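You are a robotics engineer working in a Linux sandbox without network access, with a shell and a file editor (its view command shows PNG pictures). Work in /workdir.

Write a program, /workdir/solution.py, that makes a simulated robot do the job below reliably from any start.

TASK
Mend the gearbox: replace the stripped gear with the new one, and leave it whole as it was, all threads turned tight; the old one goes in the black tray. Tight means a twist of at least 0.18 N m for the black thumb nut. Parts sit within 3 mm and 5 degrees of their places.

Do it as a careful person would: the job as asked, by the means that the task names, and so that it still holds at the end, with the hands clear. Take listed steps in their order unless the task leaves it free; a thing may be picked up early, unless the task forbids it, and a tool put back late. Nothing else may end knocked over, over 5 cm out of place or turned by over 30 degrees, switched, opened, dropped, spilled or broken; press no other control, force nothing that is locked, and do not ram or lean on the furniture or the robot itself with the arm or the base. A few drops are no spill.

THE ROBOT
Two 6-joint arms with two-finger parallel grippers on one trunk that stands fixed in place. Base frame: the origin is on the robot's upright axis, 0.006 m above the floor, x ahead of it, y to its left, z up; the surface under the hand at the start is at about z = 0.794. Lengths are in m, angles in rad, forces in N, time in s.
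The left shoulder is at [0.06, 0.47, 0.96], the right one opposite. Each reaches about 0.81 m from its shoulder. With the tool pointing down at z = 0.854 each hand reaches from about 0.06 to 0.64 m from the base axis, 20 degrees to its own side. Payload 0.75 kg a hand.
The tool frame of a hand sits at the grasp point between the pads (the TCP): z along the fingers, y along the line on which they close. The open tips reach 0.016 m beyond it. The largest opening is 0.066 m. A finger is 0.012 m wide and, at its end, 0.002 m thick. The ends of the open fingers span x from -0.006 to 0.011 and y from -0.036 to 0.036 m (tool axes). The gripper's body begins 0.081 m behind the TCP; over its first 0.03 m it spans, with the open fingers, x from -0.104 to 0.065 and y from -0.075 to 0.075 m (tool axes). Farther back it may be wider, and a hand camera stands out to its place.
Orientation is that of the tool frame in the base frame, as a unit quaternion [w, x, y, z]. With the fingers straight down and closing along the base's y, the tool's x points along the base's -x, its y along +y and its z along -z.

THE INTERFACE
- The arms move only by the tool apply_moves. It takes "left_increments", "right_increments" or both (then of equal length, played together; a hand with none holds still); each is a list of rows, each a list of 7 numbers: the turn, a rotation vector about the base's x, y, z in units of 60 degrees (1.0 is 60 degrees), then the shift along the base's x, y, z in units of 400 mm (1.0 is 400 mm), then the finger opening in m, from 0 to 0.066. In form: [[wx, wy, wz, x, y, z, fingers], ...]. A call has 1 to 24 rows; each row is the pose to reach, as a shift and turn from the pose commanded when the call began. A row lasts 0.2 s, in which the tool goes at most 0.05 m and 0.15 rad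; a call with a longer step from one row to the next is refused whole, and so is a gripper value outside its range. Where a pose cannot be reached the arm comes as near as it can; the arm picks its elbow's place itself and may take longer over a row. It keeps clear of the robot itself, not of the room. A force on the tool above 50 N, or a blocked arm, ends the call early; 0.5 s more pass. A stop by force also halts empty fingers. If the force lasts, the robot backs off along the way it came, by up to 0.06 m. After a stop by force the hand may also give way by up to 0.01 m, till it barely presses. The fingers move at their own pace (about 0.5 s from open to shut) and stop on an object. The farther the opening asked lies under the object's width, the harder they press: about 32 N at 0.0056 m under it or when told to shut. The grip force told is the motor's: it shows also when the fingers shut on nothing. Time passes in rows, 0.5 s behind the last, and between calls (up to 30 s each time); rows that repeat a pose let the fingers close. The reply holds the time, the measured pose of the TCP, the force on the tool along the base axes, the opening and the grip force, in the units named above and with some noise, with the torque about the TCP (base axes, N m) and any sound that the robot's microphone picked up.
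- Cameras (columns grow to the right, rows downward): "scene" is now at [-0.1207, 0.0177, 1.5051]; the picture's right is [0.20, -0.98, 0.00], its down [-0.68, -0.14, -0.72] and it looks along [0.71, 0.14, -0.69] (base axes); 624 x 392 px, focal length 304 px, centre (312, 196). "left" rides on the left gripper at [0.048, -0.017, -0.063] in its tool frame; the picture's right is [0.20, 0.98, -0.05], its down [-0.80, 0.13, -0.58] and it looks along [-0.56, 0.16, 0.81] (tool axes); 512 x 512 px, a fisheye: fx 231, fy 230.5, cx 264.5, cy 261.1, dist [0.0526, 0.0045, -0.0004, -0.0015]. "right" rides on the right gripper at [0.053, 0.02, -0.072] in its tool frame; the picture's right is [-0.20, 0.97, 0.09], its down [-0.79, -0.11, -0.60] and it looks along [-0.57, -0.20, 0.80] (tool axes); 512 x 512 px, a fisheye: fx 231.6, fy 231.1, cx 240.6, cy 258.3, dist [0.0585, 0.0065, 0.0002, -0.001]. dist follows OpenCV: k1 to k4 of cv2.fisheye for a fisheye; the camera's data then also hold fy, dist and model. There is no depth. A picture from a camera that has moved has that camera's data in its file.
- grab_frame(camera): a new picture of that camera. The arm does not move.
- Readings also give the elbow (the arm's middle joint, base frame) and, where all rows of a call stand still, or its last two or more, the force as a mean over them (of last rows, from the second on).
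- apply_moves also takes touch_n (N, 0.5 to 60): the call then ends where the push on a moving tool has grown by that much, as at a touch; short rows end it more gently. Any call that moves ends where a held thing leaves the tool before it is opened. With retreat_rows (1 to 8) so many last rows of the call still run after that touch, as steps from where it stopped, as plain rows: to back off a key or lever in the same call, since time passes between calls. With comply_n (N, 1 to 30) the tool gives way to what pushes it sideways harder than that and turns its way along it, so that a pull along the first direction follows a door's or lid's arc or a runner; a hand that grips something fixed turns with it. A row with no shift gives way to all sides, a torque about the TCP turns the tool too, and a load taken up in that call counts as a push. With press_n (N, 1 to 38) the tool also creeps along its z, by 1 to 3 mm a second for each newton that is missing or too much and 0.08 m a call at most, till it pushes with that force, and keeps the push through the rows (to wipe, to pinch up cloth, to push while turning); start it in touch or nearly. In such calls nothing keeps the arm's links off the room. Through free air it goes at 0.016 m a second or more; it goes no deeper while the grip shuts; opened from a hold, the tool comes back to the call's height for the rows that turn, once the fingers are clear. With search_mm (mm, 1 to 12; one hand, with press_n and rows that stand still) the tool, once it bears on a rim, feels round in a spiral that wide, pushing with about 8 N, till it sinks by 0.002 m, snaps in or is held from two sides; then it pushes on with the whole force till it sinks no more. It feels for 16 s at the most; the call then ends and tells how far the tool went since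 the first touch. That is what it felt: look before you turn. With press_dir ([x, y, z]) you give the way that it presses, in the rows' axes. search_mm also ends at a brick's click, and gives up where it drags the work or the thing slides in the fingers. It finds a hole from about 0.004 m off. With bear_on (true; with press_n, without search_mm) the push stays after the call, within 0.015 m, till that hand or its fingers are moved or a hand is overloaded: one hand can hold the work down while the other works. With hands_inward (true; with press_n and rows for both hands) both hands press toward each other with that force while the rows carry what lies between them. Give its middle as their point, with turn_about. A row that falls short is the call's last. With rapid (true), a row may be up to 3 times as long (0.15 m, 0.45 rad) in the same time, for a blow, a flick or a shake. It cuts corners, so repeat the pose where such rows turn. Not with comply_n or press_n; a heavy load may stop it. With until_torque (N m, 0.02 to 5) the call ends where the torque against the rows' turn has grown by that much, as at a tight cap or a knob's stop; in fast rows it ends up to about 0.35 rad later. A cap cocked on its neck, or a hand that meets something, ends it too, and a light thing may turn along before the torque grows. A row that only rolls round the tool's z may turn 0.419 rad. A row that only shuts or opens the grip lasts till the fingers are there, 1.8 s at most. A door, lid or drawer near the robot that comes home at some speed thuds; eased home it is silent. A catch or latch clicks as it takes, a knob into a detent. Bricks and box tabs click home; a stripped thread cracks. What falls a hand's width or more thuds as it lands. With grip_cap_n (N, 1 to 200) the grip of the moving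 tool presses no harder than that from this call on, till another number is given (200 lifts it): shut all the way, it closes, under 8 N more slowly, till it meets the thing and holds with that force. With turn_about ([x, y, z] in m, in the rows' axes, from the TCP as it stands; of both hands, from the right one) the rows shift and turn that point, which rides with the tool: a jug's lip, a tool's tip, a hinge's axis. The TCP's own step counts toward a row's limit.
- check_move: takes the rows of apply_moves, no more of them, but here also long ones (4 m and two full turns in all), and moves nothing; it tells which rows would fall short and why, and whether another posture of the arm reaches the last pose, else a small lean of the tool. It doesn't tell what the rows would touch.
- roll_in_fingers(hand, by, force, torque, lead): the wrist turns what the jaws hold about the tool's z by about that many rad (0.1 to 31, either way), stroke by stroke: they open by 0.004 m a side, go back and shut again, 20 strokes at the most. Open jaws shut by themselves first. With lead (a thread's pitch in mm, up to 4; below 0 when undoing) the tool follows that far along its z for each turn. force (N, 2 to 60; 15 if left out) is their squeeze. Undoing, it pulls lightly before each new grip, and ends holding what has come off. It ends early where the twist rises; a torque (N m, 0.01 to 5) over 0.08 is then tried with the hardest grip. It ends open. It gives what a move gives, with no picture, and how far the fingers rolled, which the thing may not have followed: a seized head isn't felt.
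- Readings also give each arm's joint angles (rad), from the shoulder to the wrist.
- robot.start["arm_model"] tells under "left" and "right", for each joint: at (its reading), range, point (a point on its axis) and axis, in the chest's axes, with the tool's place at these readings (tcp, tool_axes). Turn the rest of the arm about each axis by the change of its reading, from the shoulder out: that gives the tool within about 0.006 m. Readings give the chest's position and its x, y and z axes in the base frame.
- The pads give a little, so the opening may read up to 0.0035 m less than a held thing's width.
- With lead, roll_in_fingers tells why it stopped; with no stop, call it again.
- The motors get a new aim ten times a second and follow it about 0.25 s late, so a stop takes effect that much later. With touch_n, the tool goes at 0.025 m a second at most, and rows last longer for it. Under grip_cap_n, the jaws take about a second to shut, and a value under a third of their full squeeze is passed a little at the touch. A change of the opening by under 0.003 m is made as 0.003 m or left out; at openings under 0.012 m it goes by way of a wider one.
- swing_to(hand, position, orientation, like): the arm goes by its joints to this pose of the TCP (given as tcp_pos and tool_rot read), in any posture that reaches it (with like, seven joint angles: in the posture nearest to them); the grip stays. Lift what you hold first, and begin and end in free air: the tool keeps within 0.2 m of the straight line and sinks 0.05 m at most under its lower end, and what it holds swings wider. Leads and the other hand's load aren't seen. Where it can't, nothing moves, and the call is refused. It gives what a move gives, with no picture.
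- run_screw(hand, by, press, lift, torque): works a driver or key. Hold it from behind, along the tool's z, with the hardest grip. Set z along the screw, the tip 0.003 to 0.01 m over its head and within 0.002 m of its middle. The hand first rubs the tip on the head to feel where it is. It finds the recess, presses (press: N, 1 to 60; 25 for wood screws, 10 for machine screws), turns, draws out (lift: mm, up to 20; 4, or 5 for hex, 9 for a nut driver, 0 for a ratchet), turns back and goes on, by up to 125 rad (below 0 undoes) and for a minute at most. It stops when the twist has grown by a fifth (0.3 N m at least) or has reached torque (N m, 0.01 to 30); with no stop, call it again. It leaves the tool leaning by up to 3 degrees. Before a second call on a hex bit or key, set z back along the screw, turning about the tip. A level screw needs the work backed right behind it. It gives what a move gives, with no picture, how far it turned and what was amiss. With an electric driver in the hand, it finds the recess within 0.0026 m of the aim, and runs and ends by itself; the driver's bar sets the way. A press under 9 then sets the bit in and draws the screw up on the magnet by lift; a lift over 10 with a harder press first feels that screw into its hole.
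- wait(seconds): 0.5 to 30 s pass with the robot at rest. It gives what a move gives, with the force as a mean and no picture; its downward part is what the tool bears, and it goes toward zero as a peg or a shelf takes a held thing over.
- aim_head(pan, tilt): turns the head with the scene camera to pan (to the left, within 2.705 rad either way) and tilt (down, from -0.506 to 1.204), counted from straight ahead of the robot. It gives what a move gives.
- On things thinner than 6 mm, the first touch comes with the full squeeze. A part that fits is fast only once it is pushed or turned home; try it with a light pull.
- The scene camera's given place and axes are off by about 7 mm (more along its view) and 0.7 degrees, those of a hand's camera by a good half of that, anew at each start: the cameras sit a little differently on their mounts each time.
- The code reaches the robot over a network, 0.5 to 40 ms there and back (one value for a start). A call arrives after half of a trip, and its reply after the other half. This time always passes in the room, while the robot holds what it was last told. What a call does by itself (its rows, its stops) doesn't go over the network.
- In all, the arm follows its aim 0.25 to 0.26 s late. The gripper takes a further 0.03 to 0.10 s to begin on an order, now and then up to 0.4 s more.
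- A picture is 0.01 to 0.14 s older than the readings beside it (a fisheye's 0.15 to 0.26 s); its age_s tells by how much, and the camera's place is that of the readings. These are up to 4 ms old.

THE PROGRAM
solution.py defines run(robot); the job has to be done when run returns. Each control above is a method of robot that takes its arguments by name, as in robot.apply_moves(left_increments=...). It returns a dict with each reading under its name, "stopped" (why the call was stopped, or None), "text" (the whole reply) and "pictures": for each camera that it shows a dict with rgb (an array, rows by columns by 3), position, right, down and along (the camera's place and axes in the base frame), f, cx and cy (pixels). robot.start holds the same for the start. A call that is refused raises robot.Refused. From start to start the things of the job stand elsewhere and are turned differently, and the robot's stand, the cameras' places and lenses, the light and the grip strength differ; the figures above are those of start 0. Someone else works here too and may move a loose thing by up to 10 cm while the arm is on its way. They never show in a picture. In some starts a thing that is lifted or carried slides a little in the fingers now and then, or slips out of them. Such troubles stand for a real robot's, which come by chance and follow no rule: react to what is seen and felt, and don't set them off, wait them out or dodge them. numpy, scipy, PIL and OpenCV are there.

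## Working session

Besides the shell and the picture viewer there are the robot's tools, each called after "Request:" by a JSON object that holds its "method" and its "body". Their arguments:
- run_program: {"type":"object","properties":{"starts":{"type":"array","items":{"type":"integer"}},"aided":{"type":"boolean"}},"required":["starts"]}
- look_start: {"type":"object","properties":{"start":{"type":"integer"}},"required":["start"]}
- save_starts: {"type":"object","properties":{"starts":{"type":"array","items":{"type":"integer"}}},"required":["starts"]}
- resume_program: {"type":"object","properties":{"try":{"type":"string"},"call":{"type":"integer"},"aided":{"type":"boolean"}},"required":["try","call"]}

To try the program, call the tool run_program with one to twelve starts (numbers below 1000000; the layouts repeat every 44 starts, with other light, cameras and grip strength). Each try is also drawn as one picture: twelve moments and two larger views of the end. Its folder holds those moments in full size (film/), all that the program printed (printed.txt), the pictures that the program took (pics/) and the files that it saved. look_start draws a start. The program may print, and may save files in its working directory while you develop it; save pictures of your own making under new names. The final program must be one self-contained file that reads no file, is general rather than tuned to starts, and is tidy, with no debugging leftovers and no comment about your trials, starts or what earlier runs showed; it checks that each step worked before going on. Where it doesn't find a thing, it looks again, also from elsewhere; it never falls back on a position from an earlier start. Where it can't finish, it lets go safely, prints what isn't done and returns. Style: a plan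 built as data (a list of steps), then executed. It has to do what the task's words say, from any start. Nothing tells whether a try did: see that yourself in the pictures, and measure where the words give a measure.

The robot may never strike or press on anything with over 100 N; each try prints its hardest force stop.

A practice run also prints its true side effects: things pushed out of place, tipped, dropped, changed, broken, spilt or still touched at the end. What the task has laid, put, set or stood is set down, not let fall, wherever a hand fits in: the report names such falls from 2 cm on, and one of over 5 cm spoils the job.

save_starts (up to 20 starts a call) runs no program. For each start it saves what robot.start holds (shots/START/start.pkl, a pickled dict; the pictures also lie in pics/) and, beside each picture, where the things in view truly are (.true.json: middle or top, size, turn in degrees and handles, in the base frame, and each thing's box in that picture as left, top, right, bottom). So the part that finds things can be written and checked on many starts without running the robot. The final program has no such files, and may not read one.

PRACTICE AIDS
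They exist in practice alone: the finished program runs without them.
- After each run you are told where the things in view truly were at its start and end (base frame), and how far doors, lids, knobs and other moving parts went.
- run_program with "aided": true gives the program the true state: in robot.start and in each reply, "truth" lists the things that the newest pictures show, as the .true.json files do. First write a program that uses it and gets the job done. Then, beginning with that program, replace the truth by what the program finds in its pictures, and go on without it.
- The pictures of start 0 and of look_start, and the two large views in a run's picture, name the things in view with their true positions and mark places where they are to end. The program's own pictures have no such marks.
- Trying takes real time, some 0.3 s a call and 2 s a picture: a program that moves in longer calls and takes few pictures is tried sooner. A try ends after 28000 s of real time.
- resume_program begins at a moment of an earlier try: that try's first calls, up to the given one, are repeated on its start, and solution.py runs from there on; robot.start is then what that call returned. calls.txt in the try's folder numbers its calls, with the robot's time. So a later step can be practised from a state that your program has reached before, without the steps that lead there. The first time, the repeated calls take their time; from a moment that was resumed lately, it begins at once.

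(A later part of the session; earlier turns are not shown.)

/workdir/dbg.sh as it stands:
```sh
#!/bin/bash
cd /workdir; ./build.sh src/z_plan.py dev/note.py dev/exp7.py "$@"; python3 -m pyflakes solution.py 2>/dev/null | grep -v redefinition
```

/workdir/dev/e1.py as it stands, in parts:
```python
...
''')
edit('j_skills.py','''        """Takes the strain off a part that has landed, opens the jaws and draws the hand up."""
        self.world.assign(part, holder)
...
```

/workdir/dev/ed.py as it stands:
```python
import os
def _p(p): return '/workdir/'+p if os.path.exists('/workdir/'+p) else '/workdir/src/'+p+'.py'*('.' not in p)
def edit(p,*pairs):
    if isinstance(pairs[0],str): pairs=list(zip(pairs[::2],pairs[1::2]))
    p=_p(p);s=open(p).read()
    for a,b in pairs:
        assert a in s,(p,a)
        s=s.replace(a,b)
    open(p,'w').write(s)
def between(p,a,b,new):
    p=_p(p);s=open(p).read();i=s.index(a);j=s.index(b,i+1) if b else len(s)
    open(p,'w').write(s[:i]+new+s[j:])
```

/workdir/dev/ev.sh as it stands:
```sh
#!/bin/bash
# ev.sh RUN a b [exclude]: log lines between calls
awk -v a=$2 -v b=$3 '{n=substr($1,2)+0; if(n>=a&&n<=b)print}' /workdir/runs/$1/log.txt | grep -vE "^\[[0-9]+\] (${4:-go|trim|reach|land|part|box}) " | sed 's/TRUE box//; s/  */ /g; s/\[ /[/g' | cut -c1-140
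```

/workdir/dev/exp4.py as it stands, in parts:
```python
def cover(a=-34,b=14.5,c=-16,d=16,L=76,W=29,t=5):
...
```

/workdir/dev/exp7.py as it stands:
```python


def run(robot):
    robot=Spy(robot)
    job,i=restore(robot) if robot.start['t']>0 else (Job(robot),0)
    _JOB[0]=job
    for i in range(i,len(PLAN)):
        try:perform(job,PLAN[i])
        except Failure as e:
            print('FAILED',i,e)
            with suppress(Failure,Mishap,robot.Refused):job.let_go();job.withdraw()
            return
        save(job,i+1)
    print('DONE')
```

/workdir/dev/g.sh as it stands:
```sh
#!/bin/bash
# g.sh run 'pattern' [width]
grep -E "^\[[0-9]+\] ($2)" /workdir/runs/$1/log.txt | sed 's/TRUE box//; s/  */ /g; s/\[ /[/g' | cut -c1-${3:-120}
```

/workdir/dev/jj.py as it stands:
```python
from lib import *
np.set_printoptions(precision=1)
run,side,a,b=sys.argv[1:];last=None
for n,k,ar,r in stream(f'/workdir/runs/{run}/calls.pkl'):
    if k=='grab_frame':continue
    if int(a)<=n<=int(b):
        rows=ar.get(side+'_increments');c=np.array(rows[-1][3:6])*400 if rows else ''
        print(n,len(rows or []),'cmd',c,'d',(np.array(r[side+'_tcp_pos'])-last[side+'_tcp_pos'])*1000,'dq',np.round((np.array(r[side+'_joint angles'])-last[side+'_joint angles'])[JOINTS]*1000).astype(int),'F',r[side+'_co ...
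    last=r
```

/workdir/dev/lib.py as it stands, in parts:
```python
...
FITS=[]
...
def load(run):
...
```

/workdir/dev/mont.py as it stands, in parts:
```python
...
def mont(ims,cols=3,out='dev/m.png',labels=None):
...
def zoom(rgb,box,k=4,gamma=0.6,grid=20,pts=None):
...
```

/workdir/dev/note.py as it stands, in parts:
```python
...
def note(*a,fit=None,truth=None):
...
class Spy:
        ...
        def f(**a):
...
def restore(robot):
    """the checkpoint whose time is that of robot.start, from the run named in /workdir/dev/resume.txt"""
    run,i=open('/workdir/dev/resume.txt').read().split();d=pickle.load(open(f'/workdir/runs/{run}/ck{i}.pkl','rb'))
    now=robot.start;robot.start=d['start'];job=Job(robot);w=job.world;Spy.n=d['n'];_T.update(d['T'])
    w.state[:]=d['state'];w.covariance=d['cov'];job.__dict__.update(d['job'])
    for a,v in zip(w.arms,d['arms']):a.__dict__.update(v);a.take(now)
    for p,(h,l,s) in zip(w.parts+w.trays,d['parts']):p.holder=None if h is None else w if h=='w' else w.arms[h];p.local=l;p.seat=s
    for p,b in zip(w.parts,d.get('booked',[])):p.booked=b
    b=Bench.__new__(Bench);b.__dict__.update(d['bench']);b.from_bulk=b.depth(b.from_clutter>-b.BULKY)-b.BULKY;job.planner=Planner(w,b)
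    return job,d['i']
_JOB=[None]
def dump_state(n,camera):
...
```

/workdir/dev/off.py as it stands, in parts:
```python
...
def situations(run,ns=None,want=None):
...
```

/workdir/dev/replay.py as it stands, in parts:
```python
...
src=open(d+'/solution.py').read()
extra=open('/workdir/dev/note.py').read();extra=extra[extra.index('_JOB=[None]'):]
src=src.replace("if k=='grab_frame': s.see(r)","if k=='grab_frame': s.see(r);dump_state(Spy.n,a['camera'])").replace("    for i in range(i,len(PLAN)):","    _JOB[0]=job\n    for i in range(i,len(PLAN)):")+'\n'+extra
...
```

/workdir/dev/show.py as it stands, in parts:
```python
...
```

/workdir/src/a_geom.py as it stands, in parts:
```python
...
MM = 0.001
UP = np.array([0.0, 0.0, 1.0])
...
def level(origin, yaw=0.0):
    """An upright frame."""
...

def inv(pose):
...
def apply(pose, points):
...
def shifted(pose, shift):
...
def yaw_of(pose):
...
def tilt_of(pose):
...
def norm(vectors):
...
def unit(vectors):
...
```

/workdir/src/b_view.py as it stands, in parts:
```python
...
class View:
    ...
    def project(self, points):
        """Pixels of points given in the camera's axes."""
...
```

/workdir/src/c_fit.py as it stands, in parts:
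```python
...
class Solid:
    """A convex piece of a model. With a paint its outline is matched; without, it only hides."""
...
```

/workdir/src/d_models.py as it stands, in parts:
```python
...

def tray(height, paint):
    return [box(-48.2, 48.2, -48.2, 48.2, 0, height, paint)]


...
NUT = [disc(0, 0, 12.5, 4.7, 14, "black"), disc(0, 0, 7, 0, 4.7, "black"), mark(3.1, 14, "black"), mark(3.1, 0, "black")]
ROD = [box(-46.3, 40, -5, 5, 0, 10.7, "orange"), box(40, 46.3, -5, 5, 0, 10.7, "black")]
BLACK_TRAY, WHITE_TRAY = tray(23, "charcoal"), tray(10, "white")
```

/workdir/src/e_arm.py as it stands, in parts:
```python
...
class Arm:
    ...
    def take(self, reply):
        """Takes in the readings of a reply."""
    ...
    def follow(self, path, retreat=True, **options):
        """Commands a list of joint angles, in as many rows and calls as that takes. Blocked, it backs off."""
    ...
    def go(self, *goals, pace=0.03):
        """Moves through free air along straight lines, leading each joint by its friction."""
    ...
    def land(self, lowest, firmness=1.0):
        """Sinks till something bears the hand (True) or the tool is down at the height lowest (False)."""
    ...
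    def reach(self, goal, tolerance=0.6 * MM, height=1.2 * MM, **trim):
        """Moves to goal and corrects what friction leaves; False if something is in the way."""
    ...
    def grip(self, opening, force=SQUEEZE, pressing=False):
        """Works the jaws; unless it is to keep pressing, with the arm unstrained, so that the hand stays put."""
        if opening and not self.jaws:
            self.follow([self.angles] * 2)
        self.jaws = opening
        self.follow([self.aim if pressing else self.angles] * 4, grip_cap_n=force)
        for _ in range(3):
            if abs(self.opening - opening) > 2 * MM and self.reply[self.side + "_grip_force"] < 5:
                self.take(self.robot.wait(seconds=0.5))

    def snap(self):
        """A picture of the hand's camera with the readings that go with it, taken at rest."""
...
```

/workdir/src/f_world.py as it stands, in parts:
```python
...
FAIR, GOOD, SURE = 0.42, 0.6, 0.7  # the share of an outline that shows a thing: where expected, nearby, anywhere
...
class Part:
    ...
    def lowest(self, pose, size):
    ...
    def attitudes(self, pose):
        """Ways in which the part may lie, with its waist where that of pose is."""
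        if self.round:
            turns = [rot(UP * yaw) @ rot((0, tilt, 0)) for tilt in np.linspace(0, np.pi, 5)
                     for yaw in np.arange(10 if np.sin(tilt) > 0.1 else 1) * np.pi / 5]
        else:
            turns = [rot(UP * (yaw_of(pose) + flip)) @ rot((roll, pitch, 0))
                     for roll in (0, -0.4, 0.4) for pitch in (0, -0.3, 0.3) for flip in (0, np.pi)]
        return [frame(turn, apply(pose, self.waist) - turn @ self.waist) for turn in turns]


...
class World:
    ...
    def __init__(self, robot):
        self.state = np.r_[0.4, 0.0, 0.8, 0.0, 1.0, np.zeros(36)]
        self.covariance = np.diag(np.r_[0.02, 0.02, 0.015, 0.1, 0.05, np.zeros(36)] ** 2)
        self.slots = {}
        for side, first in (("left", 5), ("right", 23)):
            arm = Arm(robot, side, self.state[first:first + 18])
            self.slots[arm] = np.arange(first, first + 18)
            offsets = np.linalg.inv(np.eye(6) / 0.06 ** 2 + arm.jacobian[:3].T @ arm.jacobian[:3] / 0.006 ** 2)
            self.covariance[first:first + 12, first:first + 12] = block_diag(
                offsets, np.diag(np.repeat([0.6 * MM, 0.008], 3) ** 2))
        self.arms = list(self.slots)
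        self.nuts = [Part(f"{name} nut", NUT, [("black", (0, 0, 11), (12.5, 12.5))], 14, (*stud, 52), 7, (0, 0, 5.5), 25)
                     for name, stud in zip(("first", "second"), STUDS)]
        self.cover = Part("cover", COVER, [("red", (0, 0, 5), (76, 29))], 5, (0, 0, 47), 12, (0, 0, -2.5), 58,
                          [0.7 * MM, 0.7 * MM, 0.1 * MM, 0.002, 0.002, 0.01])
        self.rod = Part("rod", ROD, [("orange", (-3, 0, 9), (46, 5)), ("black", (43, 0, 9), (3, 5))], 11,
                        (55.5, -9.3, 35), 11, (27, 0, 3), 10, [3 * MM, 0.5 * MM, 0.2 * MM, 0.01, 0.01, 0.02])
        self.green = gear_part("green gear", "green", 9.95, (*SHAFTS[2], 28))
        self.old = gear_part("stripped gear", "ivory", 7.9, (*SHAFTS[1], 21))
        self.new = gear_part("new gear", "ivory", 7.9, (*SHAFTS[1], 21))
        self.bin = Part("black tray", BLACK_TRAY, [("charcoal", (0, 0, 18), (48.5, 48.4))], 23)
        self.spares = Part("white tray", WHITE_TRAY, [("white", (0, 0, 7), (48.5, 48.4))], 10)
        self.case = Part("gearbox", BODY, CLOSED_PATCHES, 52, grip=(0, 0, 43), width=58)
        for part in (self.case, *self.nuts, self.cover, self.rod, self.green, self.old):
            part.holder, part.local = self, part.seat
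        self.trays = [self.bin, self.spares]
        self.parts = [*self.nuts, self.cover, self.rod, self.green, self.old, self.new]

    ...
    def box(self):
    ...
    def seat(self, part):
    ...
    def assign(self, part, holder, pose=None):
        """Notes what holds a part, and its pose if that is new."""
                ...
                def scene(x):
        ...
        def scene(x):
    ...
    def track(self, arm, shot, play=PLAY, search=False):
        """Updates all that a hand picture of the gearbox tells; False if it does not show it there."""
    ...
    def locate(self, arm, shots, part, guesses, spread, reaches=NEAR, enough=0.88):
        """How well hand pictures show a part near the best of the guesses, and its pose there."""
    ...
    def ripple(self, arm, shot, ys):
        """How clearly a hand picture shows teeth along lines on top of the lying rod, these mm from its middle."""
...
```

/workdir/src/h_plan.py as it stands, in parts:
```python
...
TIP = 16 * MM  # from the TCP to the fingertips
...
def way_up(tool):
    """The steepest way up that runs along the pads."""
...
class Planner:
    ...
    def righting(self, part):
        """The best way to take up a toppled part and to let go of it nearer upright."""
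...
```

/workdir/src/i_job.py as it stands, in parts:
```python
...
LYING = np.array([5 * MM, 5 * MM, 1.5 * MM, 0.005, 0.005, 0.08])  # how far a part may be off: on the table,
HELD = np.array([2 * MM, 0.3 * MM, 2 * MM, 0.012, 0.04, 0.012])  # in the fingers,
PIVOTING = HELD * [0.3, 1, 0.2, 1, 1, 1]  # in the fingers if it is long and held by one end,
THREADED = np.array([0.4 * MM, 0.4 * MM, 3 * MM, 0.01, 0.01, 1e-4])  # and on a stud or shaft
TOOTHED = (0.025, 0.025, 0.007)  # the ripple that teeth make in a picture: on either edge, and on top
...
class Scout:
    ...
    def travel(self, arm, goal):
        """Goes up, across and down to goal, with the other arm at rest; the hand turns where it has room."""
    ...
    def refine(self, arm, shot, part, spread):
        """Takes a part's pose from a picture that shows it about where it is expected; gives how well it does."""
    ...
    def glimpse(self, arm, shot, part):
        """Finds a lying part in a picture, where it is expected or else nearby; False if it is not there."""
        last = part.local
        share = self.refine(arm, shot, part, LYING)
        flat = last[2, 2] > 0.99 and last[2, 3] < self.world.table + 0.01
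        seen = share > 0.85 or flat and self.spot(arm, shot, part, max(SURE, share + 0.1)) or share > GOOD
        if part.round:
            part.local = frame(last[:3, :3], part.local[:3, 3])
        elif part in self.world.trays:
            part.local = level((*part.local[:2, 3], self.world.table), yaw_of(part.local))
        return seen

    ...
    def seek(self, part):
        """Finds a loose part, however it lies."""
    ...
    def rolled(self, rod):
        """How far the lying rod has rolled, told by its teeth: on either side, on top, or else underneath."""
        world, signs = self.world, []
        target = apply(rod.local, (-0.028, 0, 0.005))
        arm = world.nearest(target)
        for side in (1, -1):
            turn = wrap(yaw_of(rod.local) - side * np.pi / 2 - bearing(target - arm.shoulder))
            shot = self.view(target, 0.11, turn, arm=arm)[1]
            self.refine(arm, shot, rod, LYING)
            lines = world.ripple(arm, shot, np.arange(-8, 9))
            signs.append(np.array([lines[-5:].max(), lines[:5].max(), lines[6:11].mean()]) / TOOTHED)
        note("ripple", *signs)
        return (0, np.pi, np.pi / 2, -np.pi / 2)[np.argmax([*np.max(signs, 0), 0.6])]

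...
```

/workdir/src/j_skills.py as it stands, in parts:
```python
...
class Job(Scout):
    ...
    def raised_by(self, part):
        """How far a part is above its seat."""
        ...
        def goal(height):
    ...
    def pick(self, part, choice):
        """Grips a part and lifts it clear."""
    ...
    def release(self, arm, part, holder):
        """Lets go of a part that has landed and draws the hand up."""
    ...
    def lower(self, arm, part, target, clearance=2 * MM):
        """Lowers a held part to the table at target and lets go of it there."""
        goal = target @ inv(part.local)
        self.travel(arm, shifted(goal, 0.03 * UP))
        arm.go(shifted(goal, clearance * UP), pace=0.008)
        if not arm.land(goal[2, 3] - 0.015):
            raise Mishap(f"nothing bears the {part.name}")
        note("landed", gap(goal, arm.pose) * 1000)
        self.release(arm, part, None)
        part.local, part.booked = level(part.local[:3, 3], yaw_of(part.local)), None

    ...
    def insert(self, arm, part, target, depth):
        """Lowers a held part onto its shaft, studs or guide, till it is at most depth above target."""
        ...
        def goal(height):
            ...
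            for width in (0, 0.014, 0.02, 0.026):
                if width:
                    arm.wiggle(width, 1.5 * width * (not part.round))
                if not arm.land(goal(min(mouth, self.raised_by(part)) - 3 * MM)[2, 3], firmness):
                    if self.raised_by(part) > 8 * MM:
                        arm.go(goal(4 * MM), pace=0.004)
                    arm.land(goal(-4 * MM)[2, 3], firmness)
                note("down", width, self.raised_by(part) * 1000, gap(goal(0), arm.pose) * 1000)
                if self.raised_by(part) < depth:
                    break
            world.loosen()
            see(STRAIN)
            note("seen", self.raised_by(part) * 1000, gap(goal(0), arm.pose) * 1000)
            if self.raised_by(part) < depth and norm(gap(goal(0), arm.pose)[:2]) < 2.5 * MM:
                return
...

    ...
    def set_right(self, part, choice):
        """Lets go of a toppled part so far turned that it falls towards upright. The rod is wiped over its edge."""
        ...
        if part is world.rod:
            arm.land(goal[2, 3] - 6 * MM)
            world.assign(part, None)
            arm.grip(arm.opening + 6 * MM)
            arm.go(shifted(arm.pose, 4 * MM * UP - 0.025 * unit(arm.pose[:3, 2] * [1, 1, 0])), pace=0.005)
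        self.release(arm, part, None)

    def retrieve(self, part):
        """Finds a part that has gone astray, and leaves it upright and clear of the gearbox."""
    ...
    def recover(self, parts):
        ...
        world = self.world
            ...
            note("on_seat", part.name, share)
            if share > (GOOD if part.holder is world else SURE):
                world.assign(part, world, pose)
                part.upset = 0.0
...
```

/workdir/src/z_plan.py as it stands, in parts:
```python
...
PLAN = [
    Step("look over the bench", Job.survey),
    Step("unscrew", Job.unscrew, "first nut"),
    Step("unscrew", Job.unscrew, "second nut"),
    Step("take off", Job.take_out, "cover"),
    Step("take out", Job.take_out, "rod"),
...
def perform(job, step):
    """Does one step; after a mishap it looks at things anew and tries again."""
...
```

```bash
cd /workdir/dev && cat > e_rodm.py <<'EOF'
from off import *
from multiprocessing import Pool
np.set_printoptions(precision=2)
def one(run):
    out=[]
    for n,job,arm,shot,T,st in situations(run,want=lambda j,a,s:a and ('sight' in s or 'check_seat' in s) and j.world.rod.holder is not a and j.world.cover.holder is None and norm((j.world.pose(j.world.rod)-a.pose)[:2,3])<.035 and 'retrieve' not in s):
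        w=job.world;rod=w.rod;seated=rod.holder is w
        if len(out)>6:break
        if seated:w.track(arm,shot)
        pose=w.pose(rod);g=level((*pose[:2,3],w.seat(rod)[2,3] if seated else w.table-.0005),yaw_of(pose));side=np.sign((inv(arm.pose)@g)[1,1])
        s,q=w.locate(arm,[shot],rod,[g],np.array([5e-3,5e-3,1e-5,1e-4,1e-4,.05]),(10,7,4,3,3));f=FITS[-1]
        view,things,_=f.scene(f.x)[0];P,E,N,W,_=f.matches[0][0];pc=apply(things[0][1],P);r=-((view.project(pc)-E)*N).sum(1)*norm(pc)/view.focal[0]*1000/w.size;P=P*1000;ok=W>.3
        sidey=abs(abs(P[:,1])-abs(P[:,1]).max())<.8;end=(abs(P[:,0])>46)|(abs(P[:,0]-40)<.05)
        cl=[(P[:,1]*sg>0)&sidey&~end&(P[:,0]>a)&(P[:,0]<b) for a,b in((-46,-12),(-5,39),(40,47)) for sg in(1,-1)]+[P[:,0]<-46,abs(P[:,0]-40)<.05,P[:,0]>46]
        m=[np.median(r[c&ok]) if (c&ok).sum()>1 else np.nan for c in cl];FITS.clear()
        if s>.7:out.append([seated,side,*m,m[0]+m[1],m[2]+m[3],m[4]+m[5],m[6]+m[8]])
    return out
if __name__=='__main__':
    R=np.array(sum(Pool(2).map(one,[r.split('/')[-1] for r in sorted(sum([glob.glob('/workdir/runs/'+p) for p in sys.argv[1:]],[]))],1),[]))
    print('tooth+ tooth- plain+ plain- black+ black- inner join outer | widths t p b, length')
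    for a in(0,1):
        for b in(1,-1):
            r=R[(R[:,0]==a)&(R[:,1]==b),2:];print(a,b,len(r),np.nanmedian(r,0),'\n      ',np.nanstd(r,0))
EOF
export OMP_NUM_THREADS=1; timeout 550 python3 e_rodm.py '030*' '029*15[0-5]' '025*14[26]' 2>&1 | grep -v -i warn; python3 show.py 030_start169 354 z=150 raw; cp m.png /tmp/a.png;  python3 - <<'EOF'
from off import *
ims=[]
for run,n in(('030_start169',354),('030_start164',481),('030_start173',583),('030_start161',503)):
    try:
        for n,job,arm,shot,T,st in situations(run,range(n-6,n+1)):
            w=job.world;c=shot.view.project(apply(inv(arm.pose@arm.mount)@w.pose(w.rod),(0.0,0,.005))).astype(int).clip(130,382)
        ims.append(zoom(shot.view.rgb,(c[0]-65,c[1]-130,c[0]+65,c[1]+130),3,.8,0,[]))
    except Exception as e:print(e)
mont(ims,4)
EOF
```

```text
tooth+ tooth- plain+ plain- black+ black- inner join outer | widths t p b, length
0 1 26 [ 0.01  0.01 -0.24 -0.12  0.17 -0.33 -0.07 -0.12 -0.04 -0.   -0.4  -0.17 -0.18] 
       [0.23 0.14 0.31 0.13 0.52 0.15 0.2  0.21 0.18 0.35 0.38 0.49 0.34]
0 -1 28 [-0.17 -0.29 -0.18 -0.64 -0.12 -0.23  0.16 -0.01 -0.14 -0.49 -0.89 -0.37  0.11] 
       [0.25 0.27 0.16 0.43 0.35 0.21 0.28 0.06 0.31 0.51 0.54 0.26 0.39]
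1 1 28 [ 0.3   0.07 -0.12 -0.06 -0.06 -0.27 -0.07 -0.05 -0.14  0.34 -0.2  -0.31 -0.21] 
       [0.22 0.06 0.09 0.09 0.21 0.52 0.07 0.09 0.58 0.24 0.15 0.61 0.59]
1 -1 35 [ 0.22  0.09 -0.05 -0.23 -0.29 -0.17  0.03 -0.01 -0.12  0.37 -0.28 -0.48 -0.11] 
       [0.2  0.11 0.08 0.2  0.19 0.16 0.18 0.1  0.19 0.28 0.25 0.33 0.24]
```

View /workdir/dev/m.png

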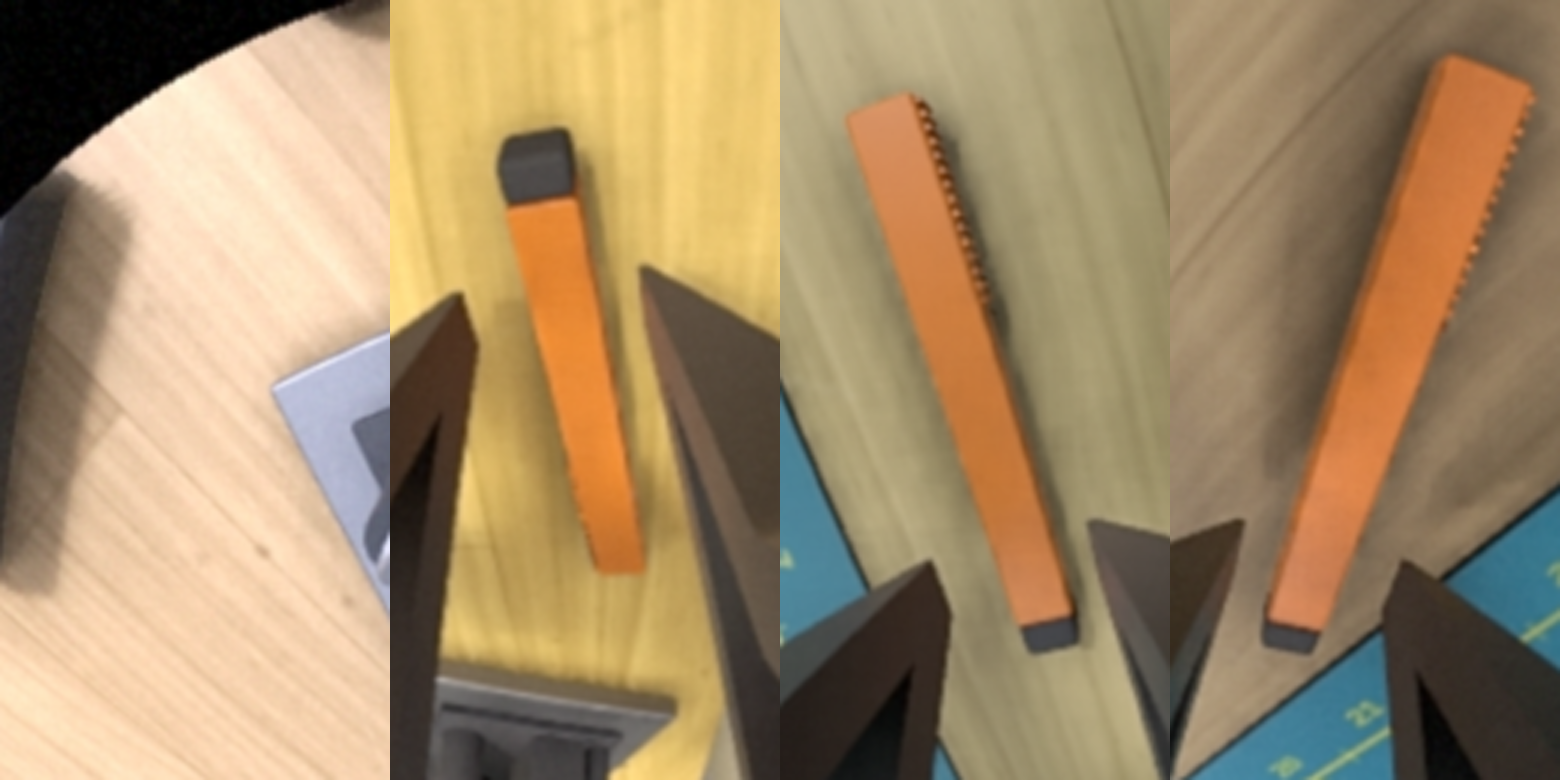

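```bash
cd /workdir/dev && ./ev.sh 030_start163 535 620 'go|trim|reach|land|part|box|look|merits|down' | grep hold | head -2; cat > /tmp/e2.py <<'EOF'
import sys; sys.path.insert(0,'/workdir/dev')
from ed import *
edit('d_models','''ROD = [box(-46.3, 40, -5, 5, 0, 10.7, "orange"), box(40, 46.3, -5, 5, 0, 10.7, "black")]''',
'''ROD = [bar(-46.3, 40, "orange"), bar(40, 46.3, "black"), box(-46.3, -10, 4, 5.35, 0.8, 9.9, "orange")]''',
'''def tray(height''','''def bar(x0, x1, paint):
    """A length of the rod, whose long edges are rounded."""
    section = [(4.1, 0), (4.9, 0.9), (4.9, 9.9), (4.1, 10.8)]
    return Solid([(x, side * y, z) for x in (x0, x1) for side in (1, -1) for y, z in section], paint)


def tray(height''')
edit('f_world','(55.5, -9.3, 35)','(55.5, -9.6, 35)','for roll in (0, -0.4, 0.4) for','for roll in (0, -0.4, 0.4, -0.8, 0.8) for')
edit('i_job','''PIVOTING = HELD * [0.3, 1, 0.2, 1, 1, 1]  # in the fingers if it is long and held by one end,
''','''PIVOTING = HELD * [0.3, 1, 0.2, 0.2, 1, 1]  # in the fingers if it is long and held by one end,
''','''        share = self.refine(arm, shot, part, LYING)
        flat =''','''        share = self.refine(arm, shot, part, SLIM if part is self.world.rod else LYING)
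        flat =''','''HELD = np''','''SLIM = LYING * [1, 1, 0.15, 1, 1, 1]  # there too, if its width tells little about its distance,
HELD = np''','self.refine(arm, shot, rod, LYING)','self.refine(arm, shot, rod, SLIM)')
edit('e_arm','''        if opening and not self.jaws:
            self.follow([self.angles] * 2)
        self.jaws = opening
        self.follow([self.aim if pressing else self.angles] * 4, grip_cap_n=force)
''','''        aim = self.aim if pressing else self.angles
        if opening and not self.jaws:
            self.follow([aim] * 2)
        self.jaws = opening
        self.follow([aim] * 4, grip_cap_n=force)
''')
edit('j_skills','level(part.local[:3, 3], yaw_of(part.local)), None','level((*part.local[:2, 3], target[2, 3]), yaw_of(part.local)), None',
'''                if self.raised_by(part) < depth:
                    break
''','''                if self.raised_by(part) < depth and (width or part is not world.rod):  # its guide has low walls
                    break
''','''            arm.land(goal[2, 3] - 6 * MM)
            world.assign(part, None)
            arm.grip(arm.opening + 6 * MM)
            arm.go(shifted(arm.pose, 4 * MM * UP - 0.025 * unit(arm.pose[:3, 2] * [1, 1, 0])), pace=0.005)
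        self.release(arm, part, None)
''','''            arm.land(goal[2, 3] - 9 * MM)
            world.assign(part, None)
            arm.grip(arm.opening + 4 * MM)
            wiped = shifted(arm.pose, -9 * MM * unit(arm.pose[:3, 2] * [1, 1, 0]))
            arm.go(wiped, shifted(wiped, 0.025 * way_up(wiped)), pace=0.003)
        else:
            self.release(arm, part, None)
''','''            if share > (GOOD if part.holder is world else SURE):
''','''            seen = share > (GOOD if part.holder is world else SURE)
            if seen and not (part is world.rod and (pose - world.seat(part))[2, 3] > 3 * MM):
''')
edit('dev/note.py','_JOB=[None]','''def restore_at(robot):
    """the state at picture n (third word of resume.txt); resume at call n-1"""
    run,i,n=open('/workdir/dev/resume.txt').read().split();now=robot.start;job,i=restore(robot);w=job.world
    with open(f'/workdir/runs/{run}/states.pkl','rb') as f:
        while True:
            s=pickle.load(f)
            if s['n']==int(n):break
    w.state[:]=s['state'];w.covariance=s['cov'];Spy.n=int(n)-1
    for a,v in zip(w.arms,s['arms']):a.__dict__.update(v);a.take(now)
    for p,(h,l,_) in zip(w.parts+w.trays,s['parts']):p.holder=None if h is None else w if h=='w' else w.arms[h];p.local=l
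    return job,i
_JOB=[None]''',"run,i=open('/workdir/dev/resume.txt').read().split();","run,i=open('/workdir/dev/resume.txt').read().split()[:2];",";p.local=l;p.seat=s",";p.local=l")
EOF
python3 /tmp/e2.py; export OMP_NUM_THREADS=1; timeout 550 python3 e_rodh.py '030*' '029*15[0-5]' '025*14[26]'
```

```text
[552] hold 0.0097 [-27.5 0.6 15.5] [-141.9 16.4 3118.6] True
[555] hold 0.0097 [-27.9 0.8 15. ] [-195.2 15.6 3122.7] True
142 S- z0 17.8 dz -0.8 y  0.1 yaw -25 0.97 | T- z0 18.3 dz  0.0 y  0.3 yaw -19 0.97 | g-0.5 r-0.7
146 S- z0 20.0 dz  0.4 y  0.0 yaw   6 0.98 | T- z0 18.8 dz  1.5 y  0.1 yaw -52 0.95 | g-1.1 r-1.0
150 S- z0 21.2 dz -0.4 y  0.2 yaw -21 0.97 | T- z0 19.2 dz -1.9 y  0.2 yaw   2 0.99 | g0.3 r-2.3
151 S+ z0 19.7 dz  3.4 y  0.3 yaw  -9 0.89 | T+ z0 16.3 dz -0.4 y -0.1 yaw   2 0.93 | g0.1 r-0.5
152 S- z0 18.7 dz -0.3 y  0.1 yaw   1 0.95 | T- z0 16.0 dz -0.4 y  0.3 yaw -45 0.99 | g-1.2 r5.3 r-0.6 r6.0 r-1.0
155 S+ z0 18.5 dz  0.6 y  0.3 yaw  11 0.93 | T+ z0 17.3 dz -1.2 y -0.4 yaw  -7 0.87 | g-1.3 r-1.0 r-1.0
160 S+ z0 20.3 dz  0.7 y -0.1 yaw   4 0.92 | T+ z0 17.5 dz -0.2 y -0.2 yaw -12 0.94 | g-1.1 r0.1
161 S+ z0 17.9 dz  3.1 y -0.7 yaw   5 0.87 | T+ z0 14.7 dz  2.9 y -0.7 yaw   4 0.86 | g-0.8 r-0.8
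162 S+ z0 21.3 dz  2.3 y  0.8 yaw  -2 0.96 | T+ z0 19.6 dz -1.8 y -0.4 yaw   2 0.92 | g-0.1 r-0.9
163 S- z0 18.9 dz -1.1 y  0.4 yaw  -3 0.98 | T- z0 18.8 dz  0.4 y  0.3 yaw -34 0.95 | g-0.7 r-0.5
164 S- z0 18.3 dz -1.0 y  0.2 yaw  -6 0.96 | T- z0 17.3 dz  0.1 y  0.3 yaw -18 0.97 | g-0.8 r-1.4
166 S+ z0 23.5 dz -0.3 y -0.1 yaw   5 0.91 | T+ z0 22.2 dz  0.0 y -0.1 yaw   0 0.90 | g-0.8 r-0.3
168 S+ z0 22.7 dz -0.4 y -0.4 yaw   9 0.85 | T+ z0 20.6 dz -1.3 y -0.3 yaw  12 0.97 | g-0.8 r-1.0
169 S- z0 21.1 dz -0.9 y  0.2 yaw  -6 0.97 | T- z0 16.0 dz -1.9 y  0.1 yaw -21 0.98 | g-0.2 r-2.1
170 S- z0 23.4 dz  1.1 y -0.2 yaw  11 0.91 | T- z0 20.8 dz  2.7 y -0.4 yaw  10 0.85 | g0.3 r0.6
172 S- z0 19.9 dz  0.6 y -0.1 yaw  -5 0.93 | T- z0 16.2 dz -0.5 y  0.4 yaw   2 0.96 | g-1.2 r-0.5
173 S+ z0 20.2 dz  4.0 y  0.6 yaw -11 0.94 | T+ z0 15.6 dz -6.6 y -1.9 yaw  -2 0.86 | g-0.5 r-1.7
175 S+ z0 13.9 dz  2.7 y -0.1 yaw  16 0.80 | T+ z0 15.9 dz  0.1 y  0.4 yaw  16 0.89 | s-1.1 g-1.1 r-0.8
```

```bash
cd /workdir/dev && python3 - <<'EOF'
from off import *
from ed import *
edit('i_job','HELD * [0.3, 1, 0.2, 0.2, 1, 1]','HELD * [0.3, 1, 0.1, 0.2, 1, 1]')
np.set_printoptions(precision=1)
ims=[]
for run in sorted(glob.glob('../runs/030*')):
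    run=run.split('/')[-1]
    for n,job,arm,shot,T,st in situations(run,want=lambda j,a,s:'align' in s and j.world.cover.holder is None):
        w=job.world;job.tracked=w.track(arm,shot);job.refine(arm,shot,w.rod,w.rod.slack);w.rod.local=w.pose(w.rod)
        l=w.ripple(arm,shot,np.arange(-8,9));print(run[-3:],n,np.array([l[-5:].max(),l[:5].max(),l[6:11].mean()])/TOOTHED,(apply(inv(w.rod.local),(arm.pose@arm.mount)[:3,3])*1000).round())
        c=shot.view.project(apply(inv(arm.pose@arm.mount)@w.rod.local,(-0.025,0,.005))).astype(int).clip(50,460)
        ims.append(zoom(shot.view.rgb,(c[0]-45,c[1]-45,c[0]+45,c[1]+45),3,.8,0,[]));break
mont(ims,5)
EOF
```

```text
160 762 [0.2 0.1 0.3] [ 58. -61. 145.]
161 555 [2.  0.4 0.1] [-25. -50. 149.]
162 676 [1.  0.3 0.1] [ 21. -60. 147.]
163 628 [0.2 0.1 0.2] [ 52. -41. 152.]
166 672 [0.6 0.2 0.5] [ 49. -44. 147.]
168 596 [0.1 0.3 0.4] [ 65. -69. 140.]
170 634 [0.1 0.3 0.1] [ 95. -27. 145.]
172 598 [0.7 0.3 0.1] [ 53. -40. 152.]
173 624 [0.1 0.2 0.3] [ 26. -44. 154.]
175 640 [2.5 0.8 0.3] [-64. -23. 138.]
```

View /workdir/dev/m.png

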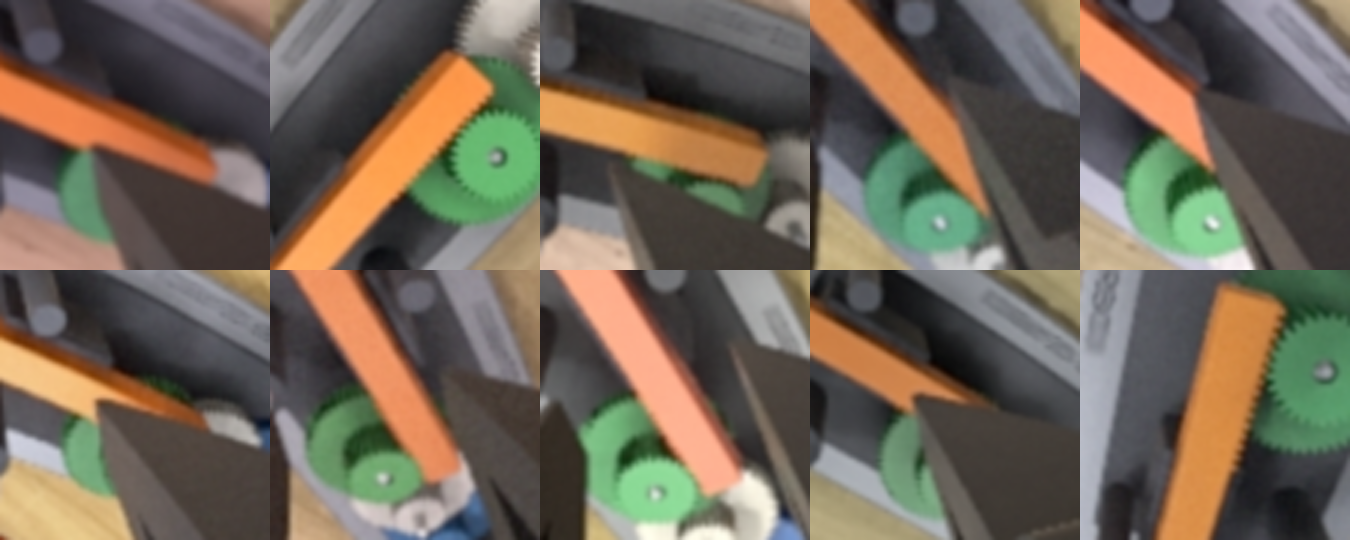

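```bash
cd /workdir && cat > dev/exp11.py <<'EOF'


def run(robot):
    robot=Spy(robot);job,i=restore_at(robot);_JOB[0]=job;w=job.world;rod=w.rod
    job.retrieve(rod)
    for k in range(2):
        rod.upset=-1.57;c=job.planner.righting(rod);job.pick(rod,c);job.set_right(rod,c);job.seek(rod);job.rolled(rod)
    job.retrieve(rod)
    perform(job,PLAN[9])
EOF
echo "030_start169 9 654" > dev/resume.txt; ./dbg.sh dev/exp11.py; python3 -c "import solution"
```

```text
(no output)
```

Request:
{"method": "resume_program", "body": {"try": "030_start169", "call": 653, "aided": true}}

```text
start 169: the program crashed; ended at 1550 s after 497 calls; force stops 0; side effects: none; picture: runs/031_start169/film.png
truly, at the start (base frame, m): gearbox middle [0.374, 0.032, 0.823], turned -111.0 degrees; blue gear middle [0.392, 0.064, 0.816], turned -111.0 degrees; new gear middle [0.381, 0.276, 0.807], turned 78.0 degrees; green gear middle [0.373, 0.014, 0.83], turned -111.0 degrees; orange pusher rod middle [0.346, -0.014, 0.833], turned -111.0 degrees; red gearbox cover middle [0.374, 0.032, 0.842], turned -111.0 degrees; black thumb nut middle [0.379, 0.095, 0.851], turned 47.0 degrees; black thumb nut middle [0.37, -0.028, 0.851], turned -162.0 degrees; stripped gear middle [0.383, 0.039, 0.823], turned -111.0 degrees; black tray top [0.448, -0.15, 0.798], turned -65.0 degrees; black tray middle [0.448, -0.15, 0.806], turned -65.0 degrees; white spares tray middle [0.394, 0.251, 0.799], turned -91.0 degrees; gearbox leaflet middle [0.402, 0.573, 0.927], turned -89.0 degrees; dart magazine middle [0.688, -0.128, 0.808], turned -96.0 degrees; yellow pack main plug middle [0.671, 0.335, 0.802], turned 70.0 degrees; charge current dial middle [0.715, 0.17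, 0.83], turned to 87.5 degrees (shut 0.0, open 250.0)
truly, at the end (base frame, m): gearbox middle [0.368, 0.027, 0.823], turned -106.0 degrees; blue gear middle [0.383, 0.06, 0.816], turned -106.0 degrees; new gear middle [0.375, 0.035, 0.823], turned -133.0 degrees; green gear middle [0.369, 0.009, 0.83], turned -103.0 degrees; orange pusher rod middle [0.459, -0.252, 0.799], turned 30.0 degrees; red gearbox cover middle [0.333, -0.263, 0.797], turned -90.0 degrees; black thumb nut middle [0.434, 0.153, 0.801], turned -27.0 degrees; black thumb nut middle [0.323, -0.123, 0.801], turned -128.0 degrees; stripped gear middle [0.446, -0.154, 0.807], turned -140.0 degrees; black tray top [0.448, -0.15, 0.798], turned -65.0 degrees; black tray middle [0.448, -0.15, 0.806], turned -65.0 degrees; left flywheel middle [0.668, -0.382, 0.843], turned to 0.0 degrees (shut 0.0, open 360.0); dart magazine middle [0.688, -0.128, 0.808], turned -96.0 degrees; torn foam dart middle [0.751, -0.229, 0.804], turned -39.0 degrees; upper feed lip middle [0.749, -0.134, 0.816], turned to -0.0 degrees (shut 0.0, open 10.0); gearbox leaflet middle [0.402, 0.573, 0.927], turned -89.0 degrees
truly, parts that move: charge current dial turns from 0 (shut) to 250 (open) degrees: 87.5 at the start, 87.5 to 87.5 on the way, 87.5 at the end; upper feed lip turns from 0 (shut) to 10 (open) degrees: -0 at the start, -0 to -0 on the way, -0 at the end; left flywheel turns from 0 (shut) to 360 (open) degrees: 0 at the start, 0 to 0 on the way, 0 at the end; right flywheel turns from 0 (shut) to 360 (open) degrees: 0 at the start, 0 to 0 on the way, 0 at the end; rev button slides from 0 (shut) to 2 (open) mm: -0 at the start, -0 to -0 on the way, -0 at the end
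Traceback (most recent call last):
  File "solution.py", line 2304, in run
    job.retrieve(rod)
    ~~~~~~~~~~~~^^^^^
  File "solution.py", line 2130, in retrieve
    raise Failure(f"the {part.name} does not stand upright")
<run_path>.Failure: the rod does not stand upright
```

```bash
cd /workdir/dev && ./g.sh 031_start169 'ripple|retrieve' 80 | head -5; python3 jj.py 031_start169 right 696 722 | cut -c1-110; grep -n "def " ../src/j_skills.py | grep -A1 set_right
```

```text
[685] ripple [0.5 0.2 0.4] [0.3 0.4 0.3]
[685] retrieve rod -1.57 right 1.84 [np.float64(0.0), np.float64(0.8)] [463.6 -2
[744] ripple [0.4 0.2 0.3] [0.2 0.3 0.3]
[744] retrieve rod -1.57 right 2.11 [np.float64(0.0), np.float64(0.8)] [463.6 -2
[807] ripple [0.5 0.2 0.4] [0.3 0.4 0.3]
696 1 cmd [ 6.8  2.4 19.6] d [ 2.1 -0.4  0.4] dq [ -3  -4   3   3 -12   2] F [6.0, 3.1, -2.2] 23
697 4 cmd [-0.6 -0.2 -8.2] d [ 1.5  0.  -0.1] dq [ 0  0  0 -3 -7  2] F [-0.2, 0.3, -0.9] 9
698 0 cmd  d [ 0.  -0.1  0. ] dq [0 0 0 0 0 0] F [-0.4, 0.5, 0.1] 9
700 2 cmd [ 5.8  3.  20.9] d [2.2 1.  9.7] dq [ -2 -14 -10   0  17   0] F [0.9, 0.3, -3.4] 9
701 0 cmd  d [0.2 0.2 0.5] dq [ 0 -1  0  0  0  0] F [0.7, 0.3, -3.4] 9
703 5 cmd [-1.5  0.1 92.6] d [ 1.7  1.7 91.6] dq [   2 -126 -117   -5  237    8] F [-1.2, -0.8, -2.2] 9
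704 9 cmd [ 20.   -8.8 -15.1] d [21.5 -7.   2.1] dq [-301  227 -171  724  304 -678] F [-7.4, -0.6, -0.6] 9
705 4 cmd [ -3.3  -0.2 -80.1] d [ -2.5   0.2 -75.5] dq [   0  115   64   21 -126 -147] F [1.9, -1.0, 1.6] 9
706 2 cmd [  4.6   2.  -16.5] d [  1.5   0.7 -18.7] dq [ -1  39  -3   9 -26 -31] F [-5.0, -0.8, 1.3] 9
707 2 cmd [-1.1 -0.2 -3.6] d [ 0.4  0.  -3.2] dq [ 0  7  0  3 -5 -6] F [-5.9, -0.5, 2.9] 9
708 2 cmd [-1.  -0.2 -3.2] d [ 0.1 -0.1  0. ] dq [0 0 0 0 2 0] F [-3.9, -2.0, 6.6] 9
709 2 cmd [-0.9 -0.1 -2.8] d [ 0.1  0.  -0.1] dq [-2  1 -4  2  2  4] F [-4.6, -1.6, 8.8] 9
710 2 cmd [ 3.9  0.3 15.1] d [0.  0.  0.1] dq [0 0 0 0 1 0] F [-1.0, -1.2, 1.9] 9
711 4 cmd [0. 0. 0.] d [0.5 1.6 2.6] dq [  2  -3   0   7  -1 -11] F [4.3, 1.1, -0.1] 13
712 13 cmd [ 18.2 -23.1  32.5] d [ 14.5 -23.3  18. ] dq [-51  -2 -63 -21  73   9] F [-0.5, 0.9, -3.3] 13
713 4 cmd [-4.3 -0.1 81.2] d [ 1.6 -0.2 81.6] dq [   0 -119  -69   -7  136  134] F [-1.0, 0.5, -1.5] 13
714 10 cmd [-65.3  34.9  -8.4] d [-64.6  33.1  -1.8] dq [ 389 -268  233 -740 -237  540] F [7.2, 3.7, -0.4] 13
715 1 cmd [ -2.7  -0.1 -32.7] d [ -0.6   0.7 -14.6] dq [  2  19  23   2 -34  17] F [1.3, 0.3, 2.1] 13
716 0 cmd  d [-0.6  0.4 -1.2] dq [ 0  0  2  0 -3  0] F [1.4, 0.5, 2.5] 13
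718 1 cmd [ 4.7  2.7 32.8] d [ 1.2  1.2 10.6] dq [  0 -14 -14   1  17   0] F [0.5, 0.1, -3.0] 13
719 14 cmd [ 11.3  -9.7 -19.6] d [11.  -6.8 -1.1] dq [ -14  -35   59  -21 -111 1548] F [-5.7, -3.2, -0.5] 13
720 2 cmd [ -3.3  -3.3 -40.9] d [ -1.   -2.7 -36.8] dq [ -7  44  58   7 -95  -5] F [1.4, 1.6, 2.2] 13
721 0 cmd  d [-0.2 -0.9 -2.3] dq [-2  1  9  4 -8 -3] F [-0.1, 0.7, 1.5] 13
501:    def set_right(self, part, choice):
517:    def retrieve(self, part):
```

```bash
cd /workdir && cat > dev/exp11.py <<'EOF'


def run(robot):
    robot=Spy(robot);job,i=restore_at(robot);_JOB[0]=job;w=job.world;rod=w.rod
    def peek(tag):
        arm.snap();t=_T['orange pusher rod'];note('PEEK',tag,t['centre'],t['foot_top_z'],t['tilt'],'tool',round(tilt_of(arm.pose),2),apply(arm.pose,(0,0,TIP))*1000,arm.opening)
    for wider in(4,8):
        job.seek(rod);rod.upset=-1.57;c=job.planner.righting(rod);arm=c.arm;job.pick(rod,c);peek('picked')
        goal=c.target@c.grip;goal[2,3]+=w.table+3*MM-rod.lowest(goal@rod.local,w.size)
        job.travel(arm,shifted(goal,.02*UP));arm.reach(goal,5*MM,1.5*MM);peek('above')
        arm.land(goal[2,3]-9*MM);peek('landed');w.assign(rod,None)
        arm.grip(arm.opening+wider*MM);peek('open');p=arm.pose
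        for d in(5,10,15):arm.go(shifted(p,-d*MM*unit(p[:3,2]*[1,1,0])),pace=.003);peek('wipe')
        arm.go(shifted(arm.pose,.025*way_up(p)),pace=.003);peek('up')
EOF
./dbg.sh dev/exp11.py; python3 -c "import solution"
```

```text
(no output)
```

Request:
{"method": "resume_program", "body": {"try": "030_start169", "call": 653, "aided": true}}

```text
start 169: the program ran to its end; ended at 985 s after 134 calls; force stops 0; side effects: none; picture: runs/032_start169/film.png
truly, at the start (base frame, m): gearbox middle [0.374, 0.032, 0.823], turned -111.0 degrees; blue gear middle [0.392, 0.064, 0.816], turned -111.0 degrees; new gear middle [0.381, 0.276, 0.807], turned 78.0 degrees; green gear middle [0.373, 0.014, 0.83], turned -111.0 degrees; orange pusher rod middle [0.346, -0.014, 0.833], turned -111.0 degrees; red gearbox cover middle [0.374, 0.032, 0.842], turned -111.0 degrees; black thumb nut middle [0.379, 0.095, 0.851], turned 47.0 degrees; black thumb nut middle [0.37, -0.028, 0.851], turned -162.0 degrees; stripped gear middle [0.383, 0.039, 0.823], turned -111.0 degrees; black tray top [0.448, -0.15, 0.798], turned -65.0 degrees; black tray middle [0.448, -0.15, 0.806], turned -65.0 degrees; white spares tray middle [0.394, 0.251, 0.799], turned -91.0 degrees; gearbox leaflet middle [0.402, 0.573, 0.927], turned -89.0 degrees; dart magazine middle [0.688, -0.128, 0.808], turned -96.0 degrees; yellow pack main plug middle [0.671, 0.335, 0.802], turned 70.0 degrees; charge current dial middle [0.715, 0.17, 0.83], turned to 87.5 degrees (shut 0.0, open 250.0)
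truly, at the end (base frame, m): gearbox middle [0.368, 0.027, 0.823], turned -106.0 degrees; blue gear middle [0.383, 0.06, 0.816], turned -106.0 degrees; new gear middle [0.375, 0.035, 0.823], turned -133.0 degrees; green gear middle [0.369, 0.009, 0.83], turned -103.0 degrees; orange pusher rod middle [0.462, -0.253, 0.799], turned 31.0 degrees; red gearbox cover middle [0.333, -0.263, 0.797], turned -90.0 degrees; black thumb nut middle [0.434, 0.153, 0.801], turned -27.0 degrees; black thumb nut middle [0.323, -0.123, 0.801], turned -128.0 degrees; stripped gear middle [0.446, -0.154, 0.807], turned -140.0 degrees; black tray top [0.448, -0.15, 0.798], turned -65.0 degrees; black tray middle [0.448, -0.15, 0.806], turned -65.0 degrees; left flywheel middle [0.668, -0.382, 0.843], turned to 0.0 degrees (shut 0.0, open 360.0); right flywheel middle [0.668, -0.422, 0.843], turned to 0.0 degrees (shut 0.0, open 360.0); dart magazine middle [0.688, -0.128, 0.808], turned -96.0 degrees; torn foam dart middle [0.751, -0.229, 0.804], turned -39.0 degrees; upper feed lip middle [0.749, -0.134, 0.816], turned to -0.0 degrees (shut 0.0, open 10.0)
truly, parts that move: charge current dial turns from 0 (shut) to 250 (open) degrees: 87.5 at the start, 87.5 to 87.5 on the way, 87.5 at the end; left flywheel turns from 0 (shut) to 360 (open) degrees: 0 at the start, 0 to 0 on the way, 0 at the end; right flywheel turns from 0 (shut) to 360 (open) degrees: 0 at the start, 0 to 0 on the way, 0 at the end; upper feed lip turns from 0 (shut) to 10 (open) degrees: -0 at the start, -0 to -0 on the way, -0 at the end; rev button slides from 0 (shut) to 2 (open) mm: -0 at the start, -0 to -0 on the way, -0 at the end
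```

```bash
cd /workdir/dev && ./g.sh 032_start169 'PEEK' 130; python3 show.py 032_start169 $(./g.sh 032_start169 PEEK | head -8 | tr -d '[]' | awk '{print $1}') z=220 raw
```

```text
[691] PEEK picked [0.45, -0.256, 0.809] [0.804, 0.814] 90 tool 0.01 [477.6 -254.8 806.1] 0.0092
[697] PEEK above [0.464, -0.259, 0.806] [0.799, 0.813] 45 tool 0.8 [487.6 -249.4 804.2] 0.0092
[701] PEEK landed [0.463, -0.259, 0.803] [0.795, 0.81] 44 tool 0.81 [487.1 -249.2 800.5] 0.0092
[705] PEEK open [0.459, -0.252, 0.799] [0.795, 0.804] 90 tool 0.81 [487.1 -248.3 802.5] 0.0132
[708] PEEK wipe [0.459, -0.252, 0.799] [0.795, 0.804] 90 tool 0.81 [489.6 -251.3 802. ] 0.013
[711] PEEK wipe [0.459, -0.252, 0.799] [0.795, 0.804] 90 tool 0.81 [492. -256.7 802. ] 0.013
[714] PEEK wipe [0.459, -0.252, 0.799] [0.795, 0.804] 90 tool 0.81 [495.1 -263.4 802. ] 0.0132
[717] PEEK up [0.459, -0.252, 0.799] [0.795, 0.804] 90 tool 0.81 [507.1 -281. 820.7] 0.0132
[760] PEEK picked [0.458, -0.252, 0.807] [0.802, 0.812] 90 tool 0.02 [482.3 -245. 805.8] 0.0092
[766] PEEK above [0.464, -0.256, 0.805] [0.798, 0.812] 44 tool 0.81 [487.9 -248.5 805.4] 0.0092
[771] PEEK landed [0.464, -0.256, 0.802] [0.795, 0.809] 44 tool 0.81 [488.4 -248.4 801.5] 0.0092
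[775] PEEK open [0.462, -0.253, 0.799] [0.795, 0.804] 90 tool 0.82 [487.6 -246.8 803.6] 0.017
[778] PEEK wipe [0.462, -0.253, 0.799] [0.795, 0.804] 90 tool 0.82 [489.1 -249.6 803.6] 0.017
[781] PEEK wipe [0.462, -0.253, 0.799] [0.795, 0.804] 90 tool 0.82 [492.3 -254.1 803.7] 0.0167
[784] PEEK wipe [0.462, -0.253, 0.799] [0.795, 0.804] 90 tool 0.82 [494.3 -259.7 803.5] 0.0167
[787] PEEK up [0.462, -0.253, 0.799] [0.795, 0.804] 90 tool 0.82 [505.4 -279.5 818.7] 0.0173
```

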